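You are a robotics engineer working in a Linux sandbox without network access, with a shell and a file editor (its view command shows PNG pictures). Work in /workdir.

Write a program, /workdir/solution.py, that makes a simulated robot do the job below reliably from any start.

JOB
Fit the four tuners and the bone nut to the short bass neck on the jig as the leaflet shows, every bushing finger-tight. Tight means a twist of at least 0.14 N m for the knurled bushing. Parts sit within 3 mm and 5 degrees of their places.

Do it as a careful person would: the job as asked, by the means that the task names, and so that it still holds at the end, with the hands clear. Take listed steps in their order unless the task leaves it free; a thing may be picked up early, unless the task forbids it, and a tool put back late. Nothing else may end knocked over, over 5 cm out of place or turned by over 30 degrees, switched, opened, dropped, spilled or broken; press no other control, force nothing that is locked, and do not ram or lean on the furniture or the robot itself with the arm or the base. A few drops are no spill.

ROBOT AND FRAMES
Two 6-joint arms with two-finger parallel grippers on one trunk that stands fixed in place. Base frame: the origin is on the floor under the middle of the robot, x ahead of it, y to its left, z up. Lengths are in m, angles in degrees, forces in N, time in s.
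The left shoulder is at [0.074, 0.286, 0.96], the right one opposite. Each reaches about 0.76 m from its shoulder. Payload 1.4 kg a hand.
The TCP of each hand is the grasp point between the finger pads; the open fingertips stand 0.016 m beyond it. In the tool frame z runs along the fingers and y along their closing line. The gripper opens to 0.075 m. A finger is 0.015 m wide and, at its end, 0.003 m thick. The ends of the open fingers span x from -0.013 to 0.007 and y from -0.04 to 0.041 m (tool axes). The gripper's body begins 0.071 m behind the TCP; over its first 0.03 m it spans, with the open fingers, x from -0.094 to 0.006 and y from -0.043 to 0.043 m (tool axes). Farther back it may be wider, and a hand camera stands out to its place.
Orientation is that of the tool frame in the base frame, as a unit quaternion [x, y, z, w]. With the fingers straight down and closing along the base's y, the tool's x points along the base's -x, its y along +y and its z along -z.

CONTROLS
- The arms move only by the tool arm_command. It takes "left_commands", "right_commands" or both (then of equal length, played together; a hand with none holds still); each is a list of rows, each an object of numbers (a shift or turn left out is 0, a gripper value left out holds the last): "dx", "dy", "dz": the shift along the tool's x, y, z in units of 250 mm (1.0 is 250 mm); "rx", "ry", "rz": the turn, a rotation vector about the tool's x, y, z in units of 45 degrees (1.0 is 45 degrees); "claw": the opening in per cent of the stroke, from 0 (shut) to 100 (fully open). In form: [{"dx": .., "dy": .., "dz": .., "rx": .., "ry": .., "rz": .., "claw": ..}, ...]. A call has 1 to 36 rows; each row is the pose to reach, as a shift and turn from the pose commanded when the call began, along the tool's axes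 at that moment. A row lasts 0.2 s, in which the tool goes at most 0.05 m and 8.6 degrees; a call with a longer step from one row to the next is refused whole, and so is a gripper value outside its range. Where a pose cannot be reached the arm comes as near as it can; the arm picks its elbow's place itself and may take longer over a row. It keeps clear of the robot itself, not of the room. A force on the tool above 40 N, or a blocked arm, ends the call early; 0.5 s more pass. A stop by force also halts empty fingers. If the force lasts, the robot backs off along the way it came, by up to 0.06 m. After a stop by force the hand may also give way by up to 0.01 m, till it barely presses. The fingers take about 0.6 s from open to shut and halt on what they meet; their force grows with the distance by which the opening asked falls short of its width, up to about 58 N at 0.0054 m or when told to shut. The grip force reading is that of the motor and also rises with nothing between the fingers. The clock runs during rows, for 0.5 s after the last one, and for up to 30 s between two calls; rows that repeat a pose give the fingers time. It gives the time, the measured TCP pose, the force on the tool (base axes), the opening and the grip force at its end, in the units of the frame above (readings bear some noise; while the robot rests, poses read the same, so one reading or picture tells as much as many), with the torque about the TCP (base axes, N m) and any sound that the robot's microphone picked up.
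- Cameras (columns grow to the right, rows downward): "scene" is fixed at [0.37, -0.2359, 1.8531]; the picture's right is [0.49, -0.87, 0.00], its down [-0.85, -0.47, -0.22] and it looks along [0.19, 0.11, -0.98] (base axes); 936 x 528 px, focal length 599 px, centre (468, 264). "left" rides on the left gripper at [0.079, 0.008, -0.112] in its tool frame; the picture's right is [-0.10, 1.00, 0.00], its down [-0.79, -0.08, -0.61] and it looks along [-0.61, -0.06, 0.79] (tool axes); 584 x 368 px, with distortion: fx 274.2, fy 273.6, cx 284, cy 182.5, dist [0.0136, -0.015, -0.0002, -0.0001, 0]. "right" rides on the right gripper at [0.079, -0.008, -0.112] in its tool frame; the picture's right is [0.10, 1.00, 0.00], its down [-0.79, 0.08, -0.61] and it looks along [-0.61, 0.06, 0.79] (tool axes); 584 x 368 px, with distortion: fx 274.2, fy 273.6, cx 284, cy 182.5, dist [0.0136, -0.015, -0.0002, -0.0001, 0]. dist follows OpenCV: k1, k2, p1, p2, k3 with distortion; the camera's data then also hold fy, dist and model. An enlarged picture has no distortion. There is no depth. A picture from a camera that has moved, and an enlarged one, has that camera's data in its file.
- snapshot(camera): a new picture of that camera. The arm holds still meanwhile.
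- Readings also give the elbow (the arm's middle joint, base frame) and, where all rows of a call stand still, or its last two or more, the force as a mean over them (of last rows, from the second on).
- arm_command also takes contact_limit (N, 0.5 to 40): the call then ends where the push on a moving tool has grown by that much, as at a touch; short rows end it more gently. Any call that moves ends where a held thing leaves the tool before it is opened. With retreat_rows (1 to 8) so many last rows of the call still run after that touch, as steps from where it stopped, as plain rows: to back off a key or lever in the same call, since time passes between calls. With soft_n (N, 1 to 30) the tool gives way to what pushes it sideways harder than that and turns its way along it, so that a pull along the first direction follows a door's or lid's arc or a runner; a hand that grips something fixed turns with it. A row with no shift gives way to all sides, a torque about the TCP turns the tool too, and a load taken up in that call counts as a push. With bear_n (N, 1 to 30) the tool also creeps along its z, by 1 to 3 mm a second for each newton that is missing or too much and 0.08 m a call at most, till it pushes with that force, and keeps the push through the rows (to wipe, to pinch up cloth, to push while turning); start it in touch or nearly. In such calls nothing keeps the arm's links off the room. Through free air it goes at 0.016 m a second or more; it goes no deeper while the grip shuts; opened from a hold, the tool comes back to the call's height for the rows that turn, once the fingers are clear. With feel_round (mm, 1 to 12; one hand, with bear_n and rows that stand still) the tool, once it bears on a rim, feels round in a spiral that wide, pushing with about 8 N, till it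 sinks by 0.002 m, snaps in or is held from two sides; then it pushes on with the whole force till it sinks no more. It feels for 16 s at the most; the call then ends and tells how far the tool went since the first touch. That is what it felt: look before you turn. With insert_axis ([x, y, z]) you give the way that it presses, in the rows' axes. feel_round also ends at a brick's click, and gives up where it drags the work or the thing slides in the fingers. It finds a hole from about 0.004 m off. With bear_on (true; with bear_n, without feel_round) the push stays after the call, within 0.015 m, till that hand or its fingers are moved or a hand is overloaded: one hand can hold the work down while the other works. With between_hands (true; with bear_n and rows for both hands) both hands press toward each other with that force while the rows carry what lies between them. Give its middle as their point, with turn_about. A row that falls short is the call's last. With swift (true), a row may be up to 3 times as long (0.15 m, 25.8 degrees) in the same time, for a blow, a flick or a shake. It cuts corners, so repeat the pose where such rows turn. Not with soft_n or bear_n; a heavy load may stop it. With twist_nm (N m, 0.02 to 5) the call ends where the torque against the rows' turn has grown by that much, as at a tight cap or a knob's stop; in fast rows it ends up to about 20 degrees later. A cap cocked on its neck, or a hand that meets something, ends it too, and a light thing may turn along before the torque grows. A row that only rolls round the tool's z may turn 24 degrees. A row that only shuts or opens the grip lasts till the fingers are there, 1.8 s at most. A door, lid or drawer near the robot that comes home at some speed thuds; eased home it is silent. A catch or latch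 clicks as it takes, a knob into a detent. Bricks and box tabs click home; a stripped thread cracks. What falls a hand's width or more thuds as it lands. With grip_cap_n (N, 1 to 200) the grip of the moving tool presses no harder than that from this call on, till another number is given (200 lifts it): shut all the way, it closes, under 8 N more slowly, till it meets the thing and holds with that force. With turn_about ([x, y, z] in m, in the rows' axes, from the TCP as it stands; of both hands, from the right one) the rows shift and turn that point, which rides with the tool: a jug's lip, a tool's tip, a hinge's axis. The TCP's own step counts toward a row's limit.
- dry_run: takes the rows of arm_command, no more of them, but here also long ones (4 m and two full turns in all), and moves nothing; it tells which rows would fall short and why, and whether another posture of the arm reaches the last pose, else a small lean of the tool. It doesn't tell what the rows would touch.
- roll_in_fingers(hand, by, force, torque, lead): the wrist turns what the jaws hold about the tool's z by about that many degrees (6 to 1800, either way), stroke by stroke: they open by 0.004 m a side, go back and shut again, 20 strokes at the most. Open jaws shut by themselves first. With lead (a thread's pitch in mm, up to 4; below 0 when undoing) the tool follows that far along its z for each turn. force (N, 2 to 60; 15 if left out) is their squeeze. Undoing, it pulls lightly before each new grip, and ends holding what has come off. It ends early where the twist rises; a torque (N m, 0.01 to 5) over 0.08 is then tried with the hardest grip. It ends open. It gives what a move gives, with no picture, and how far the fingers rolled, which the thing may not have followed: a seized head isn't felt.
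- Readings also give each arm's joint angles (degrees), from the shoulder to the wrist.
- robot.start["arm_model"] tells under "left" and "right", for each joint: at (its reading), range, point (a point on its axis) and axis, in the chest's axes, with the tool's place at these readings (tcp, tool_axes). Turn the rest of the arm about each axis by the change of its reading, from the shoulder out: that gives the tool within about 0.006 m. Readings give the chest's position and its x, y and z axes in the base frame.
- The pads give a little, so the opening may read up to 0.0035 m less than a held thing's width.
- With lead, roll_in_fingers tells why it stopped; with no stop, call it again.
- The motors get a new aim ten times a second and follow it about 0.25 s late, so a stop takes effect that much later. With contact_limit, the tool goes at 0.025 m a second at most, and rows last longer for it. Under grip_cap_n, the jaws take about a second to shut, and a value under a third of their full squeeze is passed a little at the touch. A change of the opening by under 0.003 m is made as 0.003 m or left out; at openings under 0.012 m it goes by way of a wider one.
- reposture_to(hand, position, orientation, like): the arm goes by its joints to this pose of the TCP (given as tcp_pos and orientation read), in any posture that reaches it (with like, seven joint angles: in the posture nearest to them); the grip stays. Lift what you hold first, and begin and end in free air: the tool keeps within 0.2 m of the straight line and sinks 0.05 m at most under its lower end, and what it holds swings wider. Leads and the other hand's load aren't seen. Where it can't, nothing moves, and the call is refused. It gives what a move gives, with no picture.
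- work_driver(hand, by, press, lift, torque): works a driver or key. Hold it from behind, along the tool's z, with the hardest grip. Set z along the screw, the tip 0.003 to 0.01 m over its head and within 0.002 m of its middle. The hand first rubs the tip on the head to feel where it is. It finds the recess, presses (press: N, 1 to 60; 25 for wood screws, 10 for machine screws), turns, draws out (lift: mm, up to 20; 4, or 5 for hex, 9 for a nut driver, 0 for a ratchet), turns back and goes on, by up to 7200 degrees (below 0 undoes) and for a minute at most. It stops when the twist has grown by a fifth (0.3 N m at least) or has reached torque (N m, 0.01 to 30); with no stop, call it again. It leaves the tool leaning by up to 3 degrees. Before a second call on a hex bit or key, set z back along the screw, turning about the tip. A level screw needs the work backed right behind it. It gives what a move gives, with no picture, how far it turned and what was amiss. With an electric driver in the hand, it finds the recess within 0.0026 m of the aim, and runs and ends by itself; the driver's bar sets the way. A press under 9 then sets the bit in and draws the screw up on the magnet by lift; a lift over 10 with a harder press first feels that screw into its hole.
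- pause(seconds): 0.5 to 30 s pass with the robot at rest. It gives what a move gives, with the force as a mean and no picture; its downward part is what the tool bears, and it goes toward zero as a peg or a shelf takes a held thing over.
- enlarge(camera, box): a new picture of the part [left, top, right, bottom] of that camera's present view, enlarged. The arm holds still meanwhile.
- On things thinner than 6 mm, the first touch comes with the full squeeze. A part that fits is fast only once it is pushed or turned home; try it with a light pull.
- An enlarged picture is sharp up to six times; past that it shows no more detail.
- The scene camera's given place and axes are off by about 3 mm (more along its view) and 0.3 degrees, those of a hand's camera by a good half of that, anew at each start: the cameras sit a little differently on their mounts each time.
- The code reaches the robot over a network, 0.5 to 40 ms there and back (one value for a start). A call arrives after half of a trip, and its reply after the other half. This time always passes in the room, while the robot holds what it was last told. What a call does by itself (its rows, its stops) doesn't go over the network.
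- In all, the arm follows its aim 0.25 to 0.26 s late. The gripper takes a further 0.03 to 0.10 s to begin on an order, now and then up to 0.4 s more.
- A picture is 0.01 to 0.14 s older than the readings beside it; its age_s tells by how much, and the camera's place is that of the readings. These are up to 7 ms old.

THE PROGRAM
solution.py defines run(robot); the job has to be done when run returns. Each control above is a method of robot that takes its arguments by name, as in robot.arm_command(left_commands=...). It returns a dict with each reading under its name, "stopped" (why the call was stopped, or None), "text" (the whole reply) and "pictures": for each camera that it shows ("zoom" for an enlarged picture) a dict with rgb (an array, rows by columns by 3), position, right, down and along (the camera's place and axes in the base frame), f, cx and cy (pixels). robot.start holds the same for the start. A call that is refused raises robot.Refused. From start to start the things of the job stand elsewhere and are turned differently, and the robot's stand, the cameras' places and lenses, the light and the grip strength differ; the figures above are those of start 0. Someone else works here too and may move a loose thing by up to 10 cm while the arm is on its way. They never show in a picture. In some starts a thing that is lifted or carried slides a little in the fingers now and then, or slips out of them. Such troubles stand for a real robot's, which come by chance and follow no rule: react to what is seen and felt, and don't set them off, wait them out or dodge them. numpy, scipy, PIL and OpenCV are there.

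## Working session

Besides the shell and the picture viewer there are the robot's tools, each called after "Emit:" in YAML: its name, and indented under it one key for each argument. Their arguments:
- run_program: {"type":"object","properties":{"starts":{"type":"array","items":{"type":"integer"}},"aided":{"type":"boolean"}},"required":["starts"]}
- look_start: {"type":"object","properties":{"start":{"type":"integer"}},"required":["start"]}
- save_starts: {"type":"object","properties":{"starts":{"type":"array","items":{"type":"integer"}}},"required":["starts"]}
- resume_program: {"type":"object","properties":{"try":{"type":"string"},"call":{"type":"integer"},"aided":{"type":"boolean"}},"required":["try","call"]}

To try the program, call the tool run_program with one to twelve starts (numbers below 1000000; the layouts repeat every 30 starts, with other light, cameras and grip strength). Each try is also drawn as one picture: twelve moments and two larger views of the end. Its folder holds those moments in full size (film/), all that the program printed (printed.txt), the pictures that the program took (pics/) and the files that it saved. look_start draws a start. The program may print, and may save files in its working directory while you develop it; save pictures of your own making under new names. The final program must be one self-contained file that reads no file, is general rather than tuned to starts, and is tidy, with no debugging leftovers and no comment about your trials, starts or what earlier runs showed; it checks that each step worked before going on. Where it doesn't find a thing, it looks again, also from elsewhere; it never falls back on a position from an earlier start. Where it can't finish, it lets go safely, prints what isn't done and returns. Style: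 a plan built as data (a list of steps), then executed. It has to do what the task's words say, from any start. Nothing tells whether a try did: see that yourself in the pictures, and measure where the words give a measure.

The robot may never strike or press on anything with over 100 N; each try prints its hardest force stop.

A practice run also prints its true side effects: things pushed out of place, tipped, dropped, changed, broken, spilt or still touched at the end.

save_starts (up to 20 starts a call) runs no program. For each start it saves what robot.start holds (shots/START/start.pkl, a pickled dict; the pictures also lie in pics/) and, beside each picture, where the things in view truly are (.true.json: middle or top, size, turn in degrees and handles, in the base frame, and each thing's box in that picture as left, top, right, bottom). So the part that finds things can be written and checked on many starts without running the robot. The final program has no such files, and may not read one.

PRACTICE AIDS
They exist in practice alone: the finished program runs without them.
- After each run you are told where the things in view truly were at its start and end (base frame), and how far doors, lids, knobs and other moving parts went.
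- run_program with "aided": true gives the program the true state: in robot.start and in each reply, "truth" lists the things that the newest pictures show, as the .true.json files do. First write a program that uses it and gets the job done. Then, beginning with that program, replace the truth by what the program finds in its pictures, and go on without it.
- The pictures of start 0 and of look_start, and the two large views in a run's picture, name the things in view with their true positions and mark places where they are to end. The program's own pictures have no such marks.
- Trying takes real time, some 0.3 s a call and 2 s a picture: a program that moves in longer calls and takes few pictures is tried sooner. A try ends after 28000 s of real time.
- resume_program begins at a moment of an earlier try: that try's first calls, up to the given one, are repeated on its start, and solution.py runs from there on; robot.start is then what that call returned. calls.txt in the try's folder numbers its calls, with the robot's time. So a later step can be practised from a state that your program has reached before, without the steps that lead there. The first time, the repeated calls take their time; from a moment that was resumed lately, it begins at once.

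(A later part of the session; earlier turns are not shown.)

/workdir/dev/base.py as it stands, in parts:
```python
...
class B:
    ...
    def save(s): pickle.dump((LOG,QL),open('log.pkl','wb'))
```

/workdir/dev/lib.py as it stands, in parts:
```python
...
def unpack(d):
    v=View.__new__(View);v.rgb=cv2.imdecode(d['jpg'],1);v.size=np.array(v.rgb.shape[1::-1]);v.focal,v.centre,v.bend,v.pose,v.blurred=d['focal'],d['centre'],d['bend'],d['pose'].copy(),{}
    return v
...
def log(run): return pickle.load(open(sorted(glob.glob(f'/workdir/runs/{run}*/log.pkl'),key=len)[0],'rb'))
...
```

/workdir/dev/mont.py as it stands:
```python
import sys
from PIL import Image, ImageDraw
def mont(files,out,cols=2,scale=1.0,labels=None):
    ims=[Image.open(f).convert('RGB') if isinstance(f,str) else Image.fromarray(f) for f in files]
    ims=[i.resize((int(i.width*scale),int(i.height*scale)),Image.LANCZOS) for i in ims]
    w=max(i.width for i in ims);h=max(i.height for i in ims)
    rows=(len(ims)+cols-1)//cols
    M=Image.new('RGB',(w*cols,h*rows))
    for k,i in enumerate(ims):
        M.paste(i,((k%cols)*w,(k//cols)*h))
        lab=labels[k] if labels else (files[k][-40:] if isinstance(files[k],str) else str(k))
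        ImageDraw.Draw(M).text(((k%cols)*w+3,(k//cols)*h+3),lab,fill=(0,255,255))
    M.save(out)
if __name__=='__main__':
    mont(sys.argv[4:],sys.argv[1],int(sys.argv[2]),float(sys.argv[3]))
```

```bash
cd /workdir; cat runs/036_start46/log.txt; cd dev; cat > t91.py <<'E'
from lib import *
L=log('036_start46'); e=[x for x in L if x['tag']=='panorama'][-1]; v=unpack(e['view'])
Image.fromarray(v.rgb).resize((1404,792)).save('/tmp/a.png')
E
python t91.py; cd ..; for s in 30 33 34 35 39 40 41; do echo "== $s"; grep -E "WASHERS|TAKE|DROP|PRINT|LEG|fingers 17|press" runs/036_start$s/log.txt | sed 's/array//g; s/cpu.*//; s/F \[.*//; s/last cost/c/; s/LEG washer//' | cut -c1-130; done
```

```text
[12 4s] SURVEY [('tuner', 4), ('bushing', 2), ('neck', 1)]
== 30
[12 3s] WASHERS [] 4
[12 3s]  left 483,-130 y-46 l48 -> 701,113 y-18 l48 w 24.0 tilt 0.0 c 1.0 
[18 24s]  left 483,-130 y-46 l48 -> 701,113 y-18 l48 w 24.0 tilt 0.0 c 1.0 
[18 24s] TAKE 0 [-0.1  0.  15. ] 0
[26 37s]  fingers 17.0 -> 22.6  16 N
[29 38s] TAKEN w 22.6 slant 1 [ 0.4 -0.   0.5 -0.2 -0.  -0.1]
[29 38s] DROP at [-7.   2.7 30.3]
[47 55s] WASHERS [(([-30.1,   7.1,  -0. ]), 0)] 4
[47 55s] LEG none washer [ 0.5 -0.1  0.7] 0.0
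[47 55s]  left 485,-177 y-46 l48 -> 701,113 y-18 l48 w 24.0 tilt 0.0 c 1.0 
[47 55s] TAKE 1 [ -0.  -47.9  15. ] 0
[56 84s]  fingers 17.0 -> 22.6  16 N
[59 86s] TAKEN w 22.6 slant 0 [-2.2  0.   0.5  0.4 -0.3  0.2]
[59 86s] DROP at [-9.5  6.  34. ]
[77 102s] WASHERS [(([-36.7,   6.5,  -0. ]), 0)] 3
[77 102s]  right 452,-129 y6 l0 -> 441,51 y138 l0 w 24.0 tilt 0 stage cost 5.9 
[83 124s]  right 452,-129 y6 l0 -> 440,51 y150 l0 w 24.0 tilt 0 stage cost 5.9 
[83 124s] TAKE 0 [-36.7   6.5  -0. ] 0
[93 141s]  press [-0.1 -0.2 -0.  -0.   0.  -0. ] of 2.9 
[94 144s]  fingers 17.0 -> 23.0  16 N
[97 146s] TAKEN w 23.0 slant 0 [ 0.1  0.1  1.3 -0.1  0.6 -0.2]
[97 146s] DROP at [-49.1  -4.7  27.1]
[115 161s] WASHERS [(([-33.7,   7.5,  -0. ]), 0), (([-51.8,  -0.7,  -0. ]), 0)] 4
[115 161s]  right 452,-128 y0 l20 -> 442,48 y78 l20 w 24.0 tilt 0 stage cost 6.3 
[115 161s] TAKE 0 [-33.7   7.5  -0. ] 0
[132 194s]  press [-3.2 -1.3 -6.3 -0.4  0.9  0. ] of 8.8 
[134 198s]  press [ 0.1 -0.   0.   0.  -0.  -0. ] of 4.1 
[135 201s]  fingers 17.0 -> 22.6  17 N
[138 202s] TAKEN w 22.6 slant 1 [ 1.4  0.2  0.7  0.3  0.6 -0.1]
[138 202s] DROP at [-15.2  -2.7  37.6]
[156 218s] WASHERS [(([-53. ,   6.7,  -0. ]), 0), (([-19.8,   4.4,   6. ]), 0)] 2
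[156 218s] LEG none washer [ 0.4 -0.1  0.7] 0.0
[156 218s]  left 464,-137 y-6 l40 -> 702,112 y-18 l40 w 24.0 tilt 8.0 c 2.0 
[156 218s] TAKE 1 [-19.8   4.4   6. ] 0
[164 246s]  press [-0.  -0.5 -0.1 -0.1 -0.  -0. ] of 1.9 
[165 249s]  fingers 17.0 -> 22.6  16 N
[168 250s] TAKEN w 22.6 slant 0 [-1.6  0.1 -0.4 -0.7 -0.9  0. ]
[168 250s] DROP at [-2.4  5.8 27.7]
[186 268s] WASHERS [(([-54.3,  14.6,  -0. ]), 0)] 1
[186 268s] LEG none washer [ 0.4 -0.1  0.7] 0.0
[186 268s] PRINT round 5 no arm can take the washer where it has to go
[195 268s] WASHERS [(([-54.3,  14.6,  -0. ]), 0)] 1
[195 268s] LEG none washer [ 0.4 -0.1  0.7] 0.0
[195 268s] PRINT round 6 no arm can take the washer where it has to go
== 33
[12 4s] WASHERS [] 4
[12 4s]  left 387,126 y-55 l20 -> 601,377 y-6 l20 w 24.0 tilt 0.0 c 0.4 
[18 24s]  left 387,127 y-55 l24 -> 600,377 y-12 l24 w 24.0 tilt 0.0 c 0.5 
[18 24s] TAKE 0 [-0.2  0.6 15. ] 0
[26 38s]  fingers 17.0 -> 23.0  16 N
[29 39s] TAKEN w 23.0 slant 1 [-0.5  0.2  1.   1.1 -0.2  0. ]
[29 39s] DROP at [-15.3  -5.5  27.3]
[47 56s] WASHERS [(([-16.6,  -5.7,   6. ]), 0)] 4
[47 56s]  left 369,119 y0 l24 -> 600,377 y-0 l24 w 24.0 tilt 0.0 c 2.4 
[47 56s] TAKE 0 [-16.6  -5.7   6. ] 0
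[54 78s]  press [-0.2 -0.3 -0.   0.  -0.  -0.1] of 2.6 
[55 82s]  fingers 17.0 -> 22.4  16 N
[58 83s] TAKEN w 22.4 slant 1 [ 0.9  0.1 -0.3 -0.1 -0.3  0. ]
[58 83s] DROP at [-14.7   8.9  31.1]
[76 99s] WASHERS [(([-40.,   9.,  -0.]), 0)] 4
[76 99s]  left 346,134 y-0 l24 -> 600,377 y-0 l24 w 24.0 tilt 0.0 c 0.9 
[76 99s] TAKE 0 [-40.   9.  -0.] 0
[83 120s]  press [-0.2 -0.1 -0.1  0.   0.  -0. ] of 2.7 
[84 124s]  fingers 17.0 -> 22.4  17 N
[87 125s] TAKEN w 22.4 slant 1 [ 0.3  0.1  0.3 -0.2  0.3 -0. ]
[87 125s] DROP at [-52.5   1.8  26.2]
[105 141s] WASHERS [(([-55.4,   7.1,  -0. ]), 0)] 4
[105 141s]  left 331,132 y-0 l24 -> 600,377 y-0 l24 w 24.0 tilt 0.0 c 0.5 
[105 141s] TAKE 0 [-55.4   7.1  -0. ] 0
[112 163s]  press [-0.2 -0.2 -0.1  0.   0.  -0.1] of 2.8 
[113 167s]  fingers 17.0 -> 22.4  16 N
[116 169s] TAKEN w 22.4 slant 0 [ 0.4  0.   0.8  0.   0.5 -0.1]
[116 169s] DROP at [-0.5 -3.7 39.4]
[134 185s] WASHERS [(([18.7, -5.5,  6. ]), 0)] 4
[134 185s]  left 405,119 y-0 l24 -> 600,377 y-0 l24 w 24.0 tilt 0.0 c 0.9 
[134 185s] TAKE 0 [18.7 -5.5  6. ] 0
[143 209s]  press [-0.3 -0.2 -0.5  0.1  0.  -0.1] of 2.9 
[144 213s]  fingers 17.0 -> 22.1  16 N
[147 215s] TAKEN w 22.1 slant 1 [ 1.1  0.   0.5 -0.1  0.7  0. ]
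[147 215s] DROP at [ 9.2  6.5 38.4]
[165 230s] WASHERS [(([16.9,  9.4,  6. ]), 0)] 4
[165 230s]  left 404,131 y-0 l24 -> 600,377 y-0 l24 w 24.0 tilt 0.0 c 0.9 
[165 230s] TAKE 0 [16.9  9.4  6. ] 0
[175 257s]  press [-0.2 -0.2 -0.4  0.   0.1 -0. ] of 2.4 
[176 261s]  fingers 17.0 -> 22.4  16 N
[179 262s] TAKEN w 22.4 slant 1 [ 2.3  0.1  0.  -0.   0.8 -0. ]
[179 262s] DROP at [-40.8   4.2  34.1]
[197 278s] WASHERS [(([-43.8,   6.2,  -0. ]), 0)] 2
[197 278s]  left 344,126 y-0 l24 -> 600,377 y-0 l24 w 24.0 tilt 0.0 c 0.5 
[197 278s] TAKE 0 [-43.8   6.2  -0. ] 0
[205 304s]  press [ 0.4  0.4  0.   0.1 -0.1  0.1] of 2.4 
[206 307s]  fingers 17.0 -> 22.4  16 N
[209 309s] TAKEN w 22.4 slant 1 [ 1.1 -0.  -0.2  0.2  0.4  0.2]
== 34
[12 2s] WASHERS [] 4
[12 2s]  left 442,163 y-66 l32 -> 660,381 y6 l32 w 24.0 tilt 0.0 c 0.6 
[18 21s]  left 442,163 y-66 l32 -> 660,381 y6 l32 w 24.0 tilt 0.0 c 0.6 
[18 21s] TAKE 0 [ 0.2  0.3 15. ] 0
[26 35s]  fingers 17.0 -> 23.0  17 N
[29 36s] TAKEN w 23.0 slant 1 [ 0.8 -0.1 -0.   0.5 -0.   0.4]
[29 36s] DROP at [ 3.7 -4.  35.6]
[47 52s] WASHERS [(([36.4, -2. , -0. ]), 0)] 4
[47 52s]  left 475,151 y-6 l32 -> 660,381 y6 l32 w 24.0 tilt 0.0 c 1.1 
[47 52s] TAKE 0 [36.4 -2.  -0. ] 0
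[56 79s]  press [-0.2 -0.4 -0.5 -0.  -0.  -0.1] of 2.6 
[57 82s]  fingers 17.0 -> 17.9  0 N
[57 82s] PRINT round 1 the fingers missed the washer
[71 94s] WASHERS [(([36.8,  0.5, -0. ]), 0)] 4
[71 94s]  left 473,155 y-18 l48 -> 658,383 y-18 l48 w 24.0 tilt 0.0 c 2.3 
[71 94s] TAKE 0 [36.8  0.5 -0. ] 0
[77 115s]  press [-0.6  0.5 -1.3  0.1  0.1  0.1] of 2.6 
[78 119s]  fingers 17.0 -> 22.4  17 N
[81 120s] TAKEN w 22.4 slant 1 [ 0.3 -0.   0.5  0.3 -0.5  0. ]
[81 120s] DROP at [-51.   11.1  34.2]
[99 137s] WASHERS [(([-47.4,  13.2,  -0. ]), 0)] 4
[99 137s]  left 396,184 y-30 l32 -> 660,381 y-0 l32 w 24.0 tilt 0.0 c 0.6 
[99 137s] TAKE 0 [-47.4  13.2  -0. ] 0
[115 167s]  press [-3.8  1.7 -7.2  0.4  1.2  0.1] of 7.5 
[116 169s]  press [-0.6  0.2 -0.9  0.1  0.2  0. ] of 2.3 
[117 173s]  fingers 17.0 -> 22.4  16 N
[120 174s] TAKEN w 22.4 slant 1 [ 0.1 -0.4  0.3  0.4 -0.5  0.1]
[120 174s] DROP at [-4.6  5.7 34.9]
[138 190s] WASHERS [(([-32.1,  -0.8,  -0. ]), 0)] 4
[138 190s]  left 408,166 y-12 l32 -> 660,381 y-0 l32 w 24.0 tilt 0.0 c 2.5 
[138 190s] TAKE 0 [-32.1  -0.8  -0. ] 0
[144 211s]  press [-0.7  0.3 -1.3  0.1  0.2 -0. ] of 2.9 
[145 214s]  fingers 17.0 -> 22.4  17 N
[148 216s] TAKEN w 22.4 slant 1 [-0.7 -0.3 -0.1  0.  -0.3  0.1]
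[148 216s] DROP at [ 4.5  5.9 35. ]
[166 232s] WASHERS [(([20.1,  6. ,  6. ]), 0)] 4
[166 232s]  left 460,163 y-18 l32 -> 660,381 y-0 l32 w 24.0 tilt 0.0 c 1.2 
[166 232s] TAKE 0 [20.1  6.   6. ] 0
[172 252s]  press [ 0.   0.2 -0.6 -0.  -0.   0. ] of 2.3 
[173 256s]  fingers 17.0 -> 22.4  16 N
[176 257s] TAKEN w 22.4 slant 0 [-0.6 -0.3 -1.7  0.1  0.5  0.2]
[176 257s] DROP at [-54.7   0.1  31.2]
[194 274s] WASHERS [(([-50.7,   2.2,  -0. ]), 0)] 4
[194 274s]  left 391,174 y-36 l32 -> 660,381 y-0 l32 w 24.0 tilt 0.0 c 0.6 
[194 274s] TAKE 0 [-50.7   2.2  -0. ] 0
[200 297s]  press [-0.1  0.  -0.1  0.   0.   0. ] of 1.3 
[201 301s]  fingers 17.0 -> 16.1  0 N
[201 301s] PRINT round 6 the fingers missed the washer
== 35
[12 4s] WASHERS [] 4
[12 4s]  left 437,164 y-52 l32 -> 653,371 y-12 l32 w 24.0 tilt 0.0 c 0.6 
[18 24s]  left 436,165 y-52 l40 -> 651,371 y-6 l40 w 24.0 tilt 0.0 c 0.8 
[18 24s] TAKE 0 [-0.3 -0.1 15. ] 0
[25 36s]  fingers 17.0 -> 22.5  20 N
[28 37s] TAKEN w 22.5 slant 0 [-1.4  0.1  0.2  0.3 -0.7  0.3]
[28 37s] DROP at [-12.5   6.1  32.4]
[46 52s] WASHERS [(([-25.9,   0.4,   0. ]), 0)] 4
[46 52s] LEG none washer [0.4 0.2 0.7] 0.0
[46 52s]  left 433,118 y-52 l40 -> 652,372 y-12 l40 w 24.0 tilt 0.0 c 0.8 
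[46 52s] TAKE 1 [ -0.2 -47.7  15. ] 0
[53 79s]  fingers 17.0 -> 22.5  20 N
[56 80s] TAKEN w 22.5 slant 1 [ 0.7 -0.  -0.4  0.9  0.1 -0.1]
[56 80s] DROP at [11.2 13.2 29.8]
[74 95s] WASHERS [(([-26.8,  -0.8,   3.7]), 17)] 3
[74 95s]  left 407,165 y-0 l29 -> 452,240 y-0 l12 w 24.0 tilt 0 stage cost 5.9 
[74 95s] TAKE 0 [-26.8  -0.8   3.7] 17
[81 118s]  press [-0.8  0.3 -1.6  0.1  0.2  0. ] of 1.9 
[82 121s]  fingers 17.0 -> 22.7  20 N
[85 123s] TAKEN w 22.7 slant 18 [-1.1  0.2 -1.6 -0.5  0.1  0. ]
[85 123s] DROP at [-47.3   3.   25.6]
[103 138s] WASHERS [(([-48.1,   8.1,  -0. ]), 0)] 3
[103 138s]  left 389,173 y-6 l24 -> 654,371 y-6 l24 w 24.0 tilt 16.0 c 4.0 
[103 138s] TAKE 0 [-48.1   8.1  -0. ] 0
[111 160s]  press [-0.1 -0.1 -0.   0.   0.1 -0. ] of 2.2 
[112 164s]  fingers 17.0 -> 22.2  18 N
[115 165s] TAKEN w 22.2 slant 0 [-0.6  0.2 -1.6 -0.3  0.7  0.1]
[115 165s] DROP at [-14.7  11.   33.4]
[133 181s] WASHERS [(([-16.4,   3.5,   6. ]), 0)] 3
[133 181s]  left 418,167 y0 l40 -> 651,371 y-0 l40 w 24.0 tilt 0.0 c 2.7 
[133 181s] TAKE 0 [-16.4   3.5   6. ] 0
[140 204s]  press [-0.1  0.1 -0.3  0.   0.   0. ] of 2.2 
[141 207s]  fingers 17.0 -> 22.5  19 N
[144 208s] TAKEN w 22.5 slant 0 [-0.5 -0.  -0.5 -0.  -0.5 -0.1]
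[144 208s] DROP at [-13.4   8.   36.5]
[162 224s] WASHERS [(([-4.2, 34.2,  0. ]), 0)] 2
[162 224s]  left 438,199 y-96 l40 -> 652,372 y-12 l40 w 24.0 tilt 0.0 c 2.7 
[162 224s] TAKE 0 [-4.2 34.2  0. ] 0
[171 248s]  press [-0.   0.  -0.1 -0.  -0.  -0. ] of 2.2 
[172 252s]  fingers 17.0 -> 22.5  19 N
[175 253s] TAKEN w 22.5 slant 1 [-1.9 -0.1  0.2  0.1 -1.2  0.2]
[175 253s] DROP at [-46.6   2.3  30.2]
[193 270s] WASHERS [(([-46.5,  -0.5,   0. ]), 0)] 2
[193 270s]  left 390,163 y-12 l28 -> 653,371 y-6 l28 w 24.0 tilt 12.0 c 2.2 
[193 270s] TAKE 0 [-46.5  -0.5   0. ] 0
[203 297s]  press [-0.9  0.1 -0.8  0.1  0.2 -0. ] of 3.0 
[204 300s]  fingers 17.0 -> 22.2  20 N
[207 301s] TAKEN w 22.2 slant 0 [ 0.3  0.1 -0.5 -0.3  0.5 -0. ]
== 39
[12 3s] WASHERS [] 4
[12 3s]  left 478,-8 y-48 l44 -> 705,219 y-18 l44 w 24.0 tilt 0.0 c 0.9 
[18 23s]  left 478,-8 y-48 l44 -> 705,218 y-12 l44 w 24.0 tilt 0.0 c 0.9 
[18 23s] TAKE 0 [-0.   0.5 15. ] 0
[24 35s]  fingers 17.0 -> 22.6  16 N
[27 36s] TAKEN w 22.6 slant 0 [ 2.1 -0.2 -0.1  0.8  0.8 -0.3]
[27 36s] DROP at [ 3.  12.9 29. ]
[45 53s] WASHERS [] 3
[45 53s]  left 478,-56 y-48 l44 -> 705,218 y-12 l44 w 24.0 tilt 0.0 c 0.9 
[45 53s] TAKE 0 [ -0.  -47.4  15. ] 0
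[54 78s]  fingers 17.0 -> 22.6  17 N
[57 80s] TAKEN w 22.6 slant 1 [-1.2  0.  -0.5  0.5  0.4 -0.1]
[57 80s] DROP at [12.1  4.5 31.4]
[75 96s] WASHERS [(([34.6,  9. , -0. ]), 0), (([11.1, 10.1, 10.5]), 26)] 4
[75 96s]  left 512,-4 y0 l36 -> 706,217 y-0 l36 w 24.0 tilt 8.0 c 1.9 
[75 96s] TAKE 0 [34.6  9.  -0. ] 0
[81 117s]  press [-0.2  0.4 -1.1  0.1  0.1  0. ] of 2.8 
[82 120s]  fingers 17.0 -> 22.8  16 N
[85 122s] TAKEN w 22.8 slant 0 [ 0.5 -0.1  0.3  0.   0.  -0. ]
[85 122s] DROP at [-59.3   2.8  32.1]
[103 139s] WASHERS [(([-61.8,  -1.3,  -0. ]), 0), (([ 9.5, 10.1, 11.9]), 26)] 4
[103 139s]  left 414,-14 y0 l44 -> 705,217 y-0 l44 w 24.0 tilt 0.0 c 0.9 
[103 139s] TAKE 0 [-61.8  -1.3  -0. ] 0
[110 162s]  press [-0.2 -0.1 -0.4  0.   0.  -0. ] of 2.9 
[111 165s]  fingers 17.0 -> 22.4  17 N
[114 166s] TAKEN w 22.4 slant 0 [ 3.7  0.5  3.1 -0.6  1.5  0.5]
[114 166s] DROP at [-6.8  0.6 29.9]
[132 184s] WASHERS [(([27.2, 11.4, -0. ]), 0), (([27.5, 10.8,  4.8]), 14)] 4
[132 184s] LEG none washer [ 0.5 -0.   0.7] 0.0
[132 184s]  left 508,-0 y-23 l32 -> 705,218 y-12 l44 w 24.0 tilt 0.0 c 1.3 
[132 184s] TAKE 1 [27.5 10.8  4.8] 14
[140 210s]  press [-0.6  0.1 -0.8  0.1  0.1 -0. ] of 1.8 
[141 213s]  fingers 17.0 -> 17.0  0 N
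[141 213s] PRINT round 4 the fingers missed the washer
[155 225s] WASHERS [(([35.2,  1.7, -0. ]), 0), (([-19.1,  -1.3,   6. ]), 0)] 4
[155 225s]  left 513,-9 y0 l44 -> 705,217 y-0 l44 w 24.0 tilt 0.0 c 1.3 
[155 225s] TAKE 0 [35.2  1.7 -0. ] 0
[161 247s]  press [ 0.   0.2 -0.1  0.   0.   0. ] of 1.9 
[162 250s]  fingers 17.0 -> 22.2  16 N
[165 251s] TAKEN w 22.2 slant 0 [ 0.9 -0.   1.1  0.1  0.1 -0.2]
[165 251s] DROP at [-49.9   4.5  32.4]
[183 269s] WASHERS [(([-50.6,   7.1,  -0. ]), 0), (([-19.1,  -1.3,   6. ]), 0)] 4
[183 269s]  left 427,-4 y6 l44 -> 705,218 y-12 l44 w 24.0 tilt 0.0 c 0.9 
[183 269s] TAKE 0 [-50.6   7.1  -0. ] 0
[185 284s] PRINT round 6 the washer is not where it was
== 40
[12 4s] WASHERS [] 4
[12 4s]  left 472,194 y-49 l32 -> 661,369 y6 l32 w 24.0 tilt 0.0 c 0.6 
[18 23s]  left 472,194 y-49 l32 -> 661,369 y6 l32 w 24.0 tilt 0.0 c 0.6 
[18 23s] TAKE 0 [-0.1  0.7 15. ] 0
[27 38s]  fingers 17.0 -> 22.6  16 N
[30 39s] TAKEN w 22.6 slant 1 [-1.8  0.1  1.1  0.5 -0.5 -0.1]
[30 39s] DROP at [16.2 -5.6 29.1]
[48 55s] WASHERS [(([16.6, -2.1,  6. ]), 0)] 4
[48 55s]  left 487,188 y0 l32 -> 661,369 y6 l32 w 24.0 tilt 0.0 c 1.0 
[48 55s] TAKE 0 [16.6 -2.1  6. ] 0
[60 82s]  press [-0.1 -0.2 -0.3 -0.   0.  -0. ] of 3.2 
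[61 86s]  fingers 17.0 -> 17.2  0 N
[61 86s] PRINT round 1 the fingers missed the washer
[75 96s] WASHERS [(([14.1,  1.6,  9.7]), 25)] 3
[75 96s]  left 477,192 y6 l3 -> 662,369 y6 l28 w 24.0 tilt 4.0 c 1.6 
[75 96s] TAKE 0 [14.1  1.6  9.7] 25
[77 109s] PRINT round 2 the washer is not where it was
[91 120s] WASHERS [(([14.1,  1.6,  9.7]), 25)] 4
[91 120s]  left 477,192 y0 l7 -> 661,369 y-0 l32 w 24.0 tilt 0.0 c 4.2 
[91 120s] TAKE 0 [14.1  1.6  9.7] 25
[93 132s] PRINT round 3 the washer is not where it was
[107 142s] WASHERS [(([14.1,  1.6,  9.7]), 25)] 3
[107 142s]  left 478,192 y0 l2 -> 663,369 y6 l24 w 24.0 tilt 8.0 c 7.0 
[107 142s] TAKE 0 [14.1  1.6  9.7] 25
[115 165s]  fingers 17.0 -> 22.6  16 N
[118 166s] TAKEN w 22.6 slant 25 [-0.2  0.2  1.3  0.5 -0.5  0.2]
[118 166s] DROP at [-3.4  2.6 37.7]
[136 181s] WASHERS [(([-41.6,  -1.3,  -0. ]), 0), (([ 18.3, -95.5,   6. ]), 0)] 4
[136 181s] LEG none washer [0.4 0.2 0.7] 0.0
[136 181s]  left 480,86 y6 l32 -> 661,369 y6 l32 w 24.0 tilt 0.0 c 1.0 
[136 181s] TAKE 1 [ 18.3 -95.5   6. ] 0
[148 212s]  press [ 0.1 -0.2 -0.3  0.   0.  -0. ] of 3.1 
[149 215s]  fingers 17.0 -> 17.2  0 N
[149 215s] PRINT round 5 the fingers missed the washer
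[163 226s] WASHERS [(([-32.7,  -3.1,  -0. ]), 0), (([  18.5, -143.6,    6. ]), 0), (([ 13.4, -96.1,   9.8]), 26)] 4
[163 226s] LEG none washer [0.4 0.2 0.7] 0.0
[163 226s]  left 475,41 y-6 l32 -> 661,369 y-0 l32 w 24.0 tilt 0.0 c 1.1 
[163 226s] TAKE 1 [  18.5 -143.6    6. ] 0
[169 253s]  press [ 0.3 -0.4 -0.2 -0.1 -0.1 -0. ] of 2.6 
[170 257s]  fingers 17.0 -> 22.2  17 N
[173 258s] TAKEN w 22.2 slant 0 [ 0.5  0.1 -0.1 -0.3  0.2 -0.1]
== 41
[12 3s] WASHERS [] 4
[12 3s]  left 478,52 y-47 l44 -> 705,282 y-18 l44 w 24.0 tilt 0.0 c 0.9 
[18 25s]  left 477,52 y-47 l48 -> 704,281 y-12 l48 w 24.0 tilt 0.0 c 1.0 
[18 25s] TAKE 0 [ 0.1 -0.6 15. ] 0
[25 37s]  fingers 17.0 -> 22.6  16 N
[28 38s] TAKEN w 22.6 slant 0 [-0.3 -0.   0.5 -0.3  0.6  0.3]
[28 38s] DROP at [-12.8  11.3  34.2]
[46 55s] WASHERS [(([-27.1,   3.9,   4.2]), 19)] 4
[46 55s]  left 446,52 y-11 l51 -> 707,280 y0 l32 w 24.0 tilt 16.0 c 2.7 
[46 55s] TAKE 0 [-27.1   3.9   4.2] 19
[54 82s]  press [-0.2  0.2 -0.5  0.   0.   0. ] of 2.5 
[55 85s]  fingers 17.0 -> 22.6  16 N
[58 87s] TAKEN w 22.6 slant 20 [-0.7 -0.1 -0.1 -1.3 -0.9  0.1]
[58 87s] DROP at [ 5.1  3.9 28.3]
[76 104s] WASHERS [(([17.6,  2.3,  6. ]), 0)] 4
[76 104s]  left 494,50 y6 l40 -> 705,281 y-6 l40 w 24.0 tilt 8.0 c 2.0 
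[76 104s] TAKE 0 [17.6  2.3  6. ] 0
[82 125s]  press [-0.5  0.  -1.   0.1  0.1 -0. ] of 2.9 
[83 129s] PRINT round 2 the left arm was stopped: stopped in row 7 (left hand): the held thing left the tool; the commanded pose i
[98 141s] WASHERS [(([29.4,  1. , -0. ]), 0)] 4
[98 141s]  left 506,51 y0 l40 -> 705,280 y0 l40 w 24.0 tilt 8.0 c 3.8 
[98 141s] TAKE 0 [29.4  1.  -0. ] 0
[107 164s]  press [ 0.2  0.6 -0.2  0.   0.1  0.1] of 2.5 
[108 168s]  fingers 17.0 -> 23.1  16 N
[111 169s] TAKEN w 23.1 slant 0 [ 0.2  0.  -0.2  0.3 -1.3  0.4]
[111 169s] DROP at [-0.   6.8 31.8]
[129 186s] WASHERS [(([-30.3,   6.5,  -0. ]), 0)] 4
[129 186s]  left 446,55 y-0 l44 -> 705,280 y0 l44 w 24.0 tilt 4.0 c 3.2 
[129 186s] TAKE 0 [-30.3   6.5  -0. ] 0
[136 208s]  press [-0.2 -0.4 -0.  -0.  -0.  -0.1] of 2.3 
[137 212s]  fingers 17.0 -> 23.1  17 N
[140 213s] TAKEN w 23.1 slant 0 [-2.6  0.  -0.9 -0.4  0.2  0.2]
[140 213s] DROP at [-17.9  -2.2  34.4]
[158 230s] WASHERS [(([-29.4,  -6. ,  -0. ]), 0)] 4
[158 230s] LEG none washer [0.5 0.  0.7] 0.0
[158 230s]  left 481,7 y-71 l48 -> 704,281 y-6 l48 w 24.0 tilt 0.0 c 1.0 
[158 230s] TAKE 1 [  0.1 -49.   15. ] 0
[167 257s]  fingers 17.0 -> 22.6  16 N
[170 259s] TAKEN w 22.6 slant 0 [ 2.1 -0.  -1.  -0.2  0.4 -0.1]
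[170 259s] DROP at [-47.8   5.3  33. ]
[188 275s] WASHERS [(([-38.3,  -4.2,  -0. ]), 0)] 3
[188 275s]  left 438,46 y-18 l44 -> 705,280 y0 l44 w 24.0 tilt 4.0 c 3.2 
[188 275s] TAKE 0 [-38.3  -4.2  -0. ] 0
[190 293s] PRINT round 6 the washer is not where it was
```

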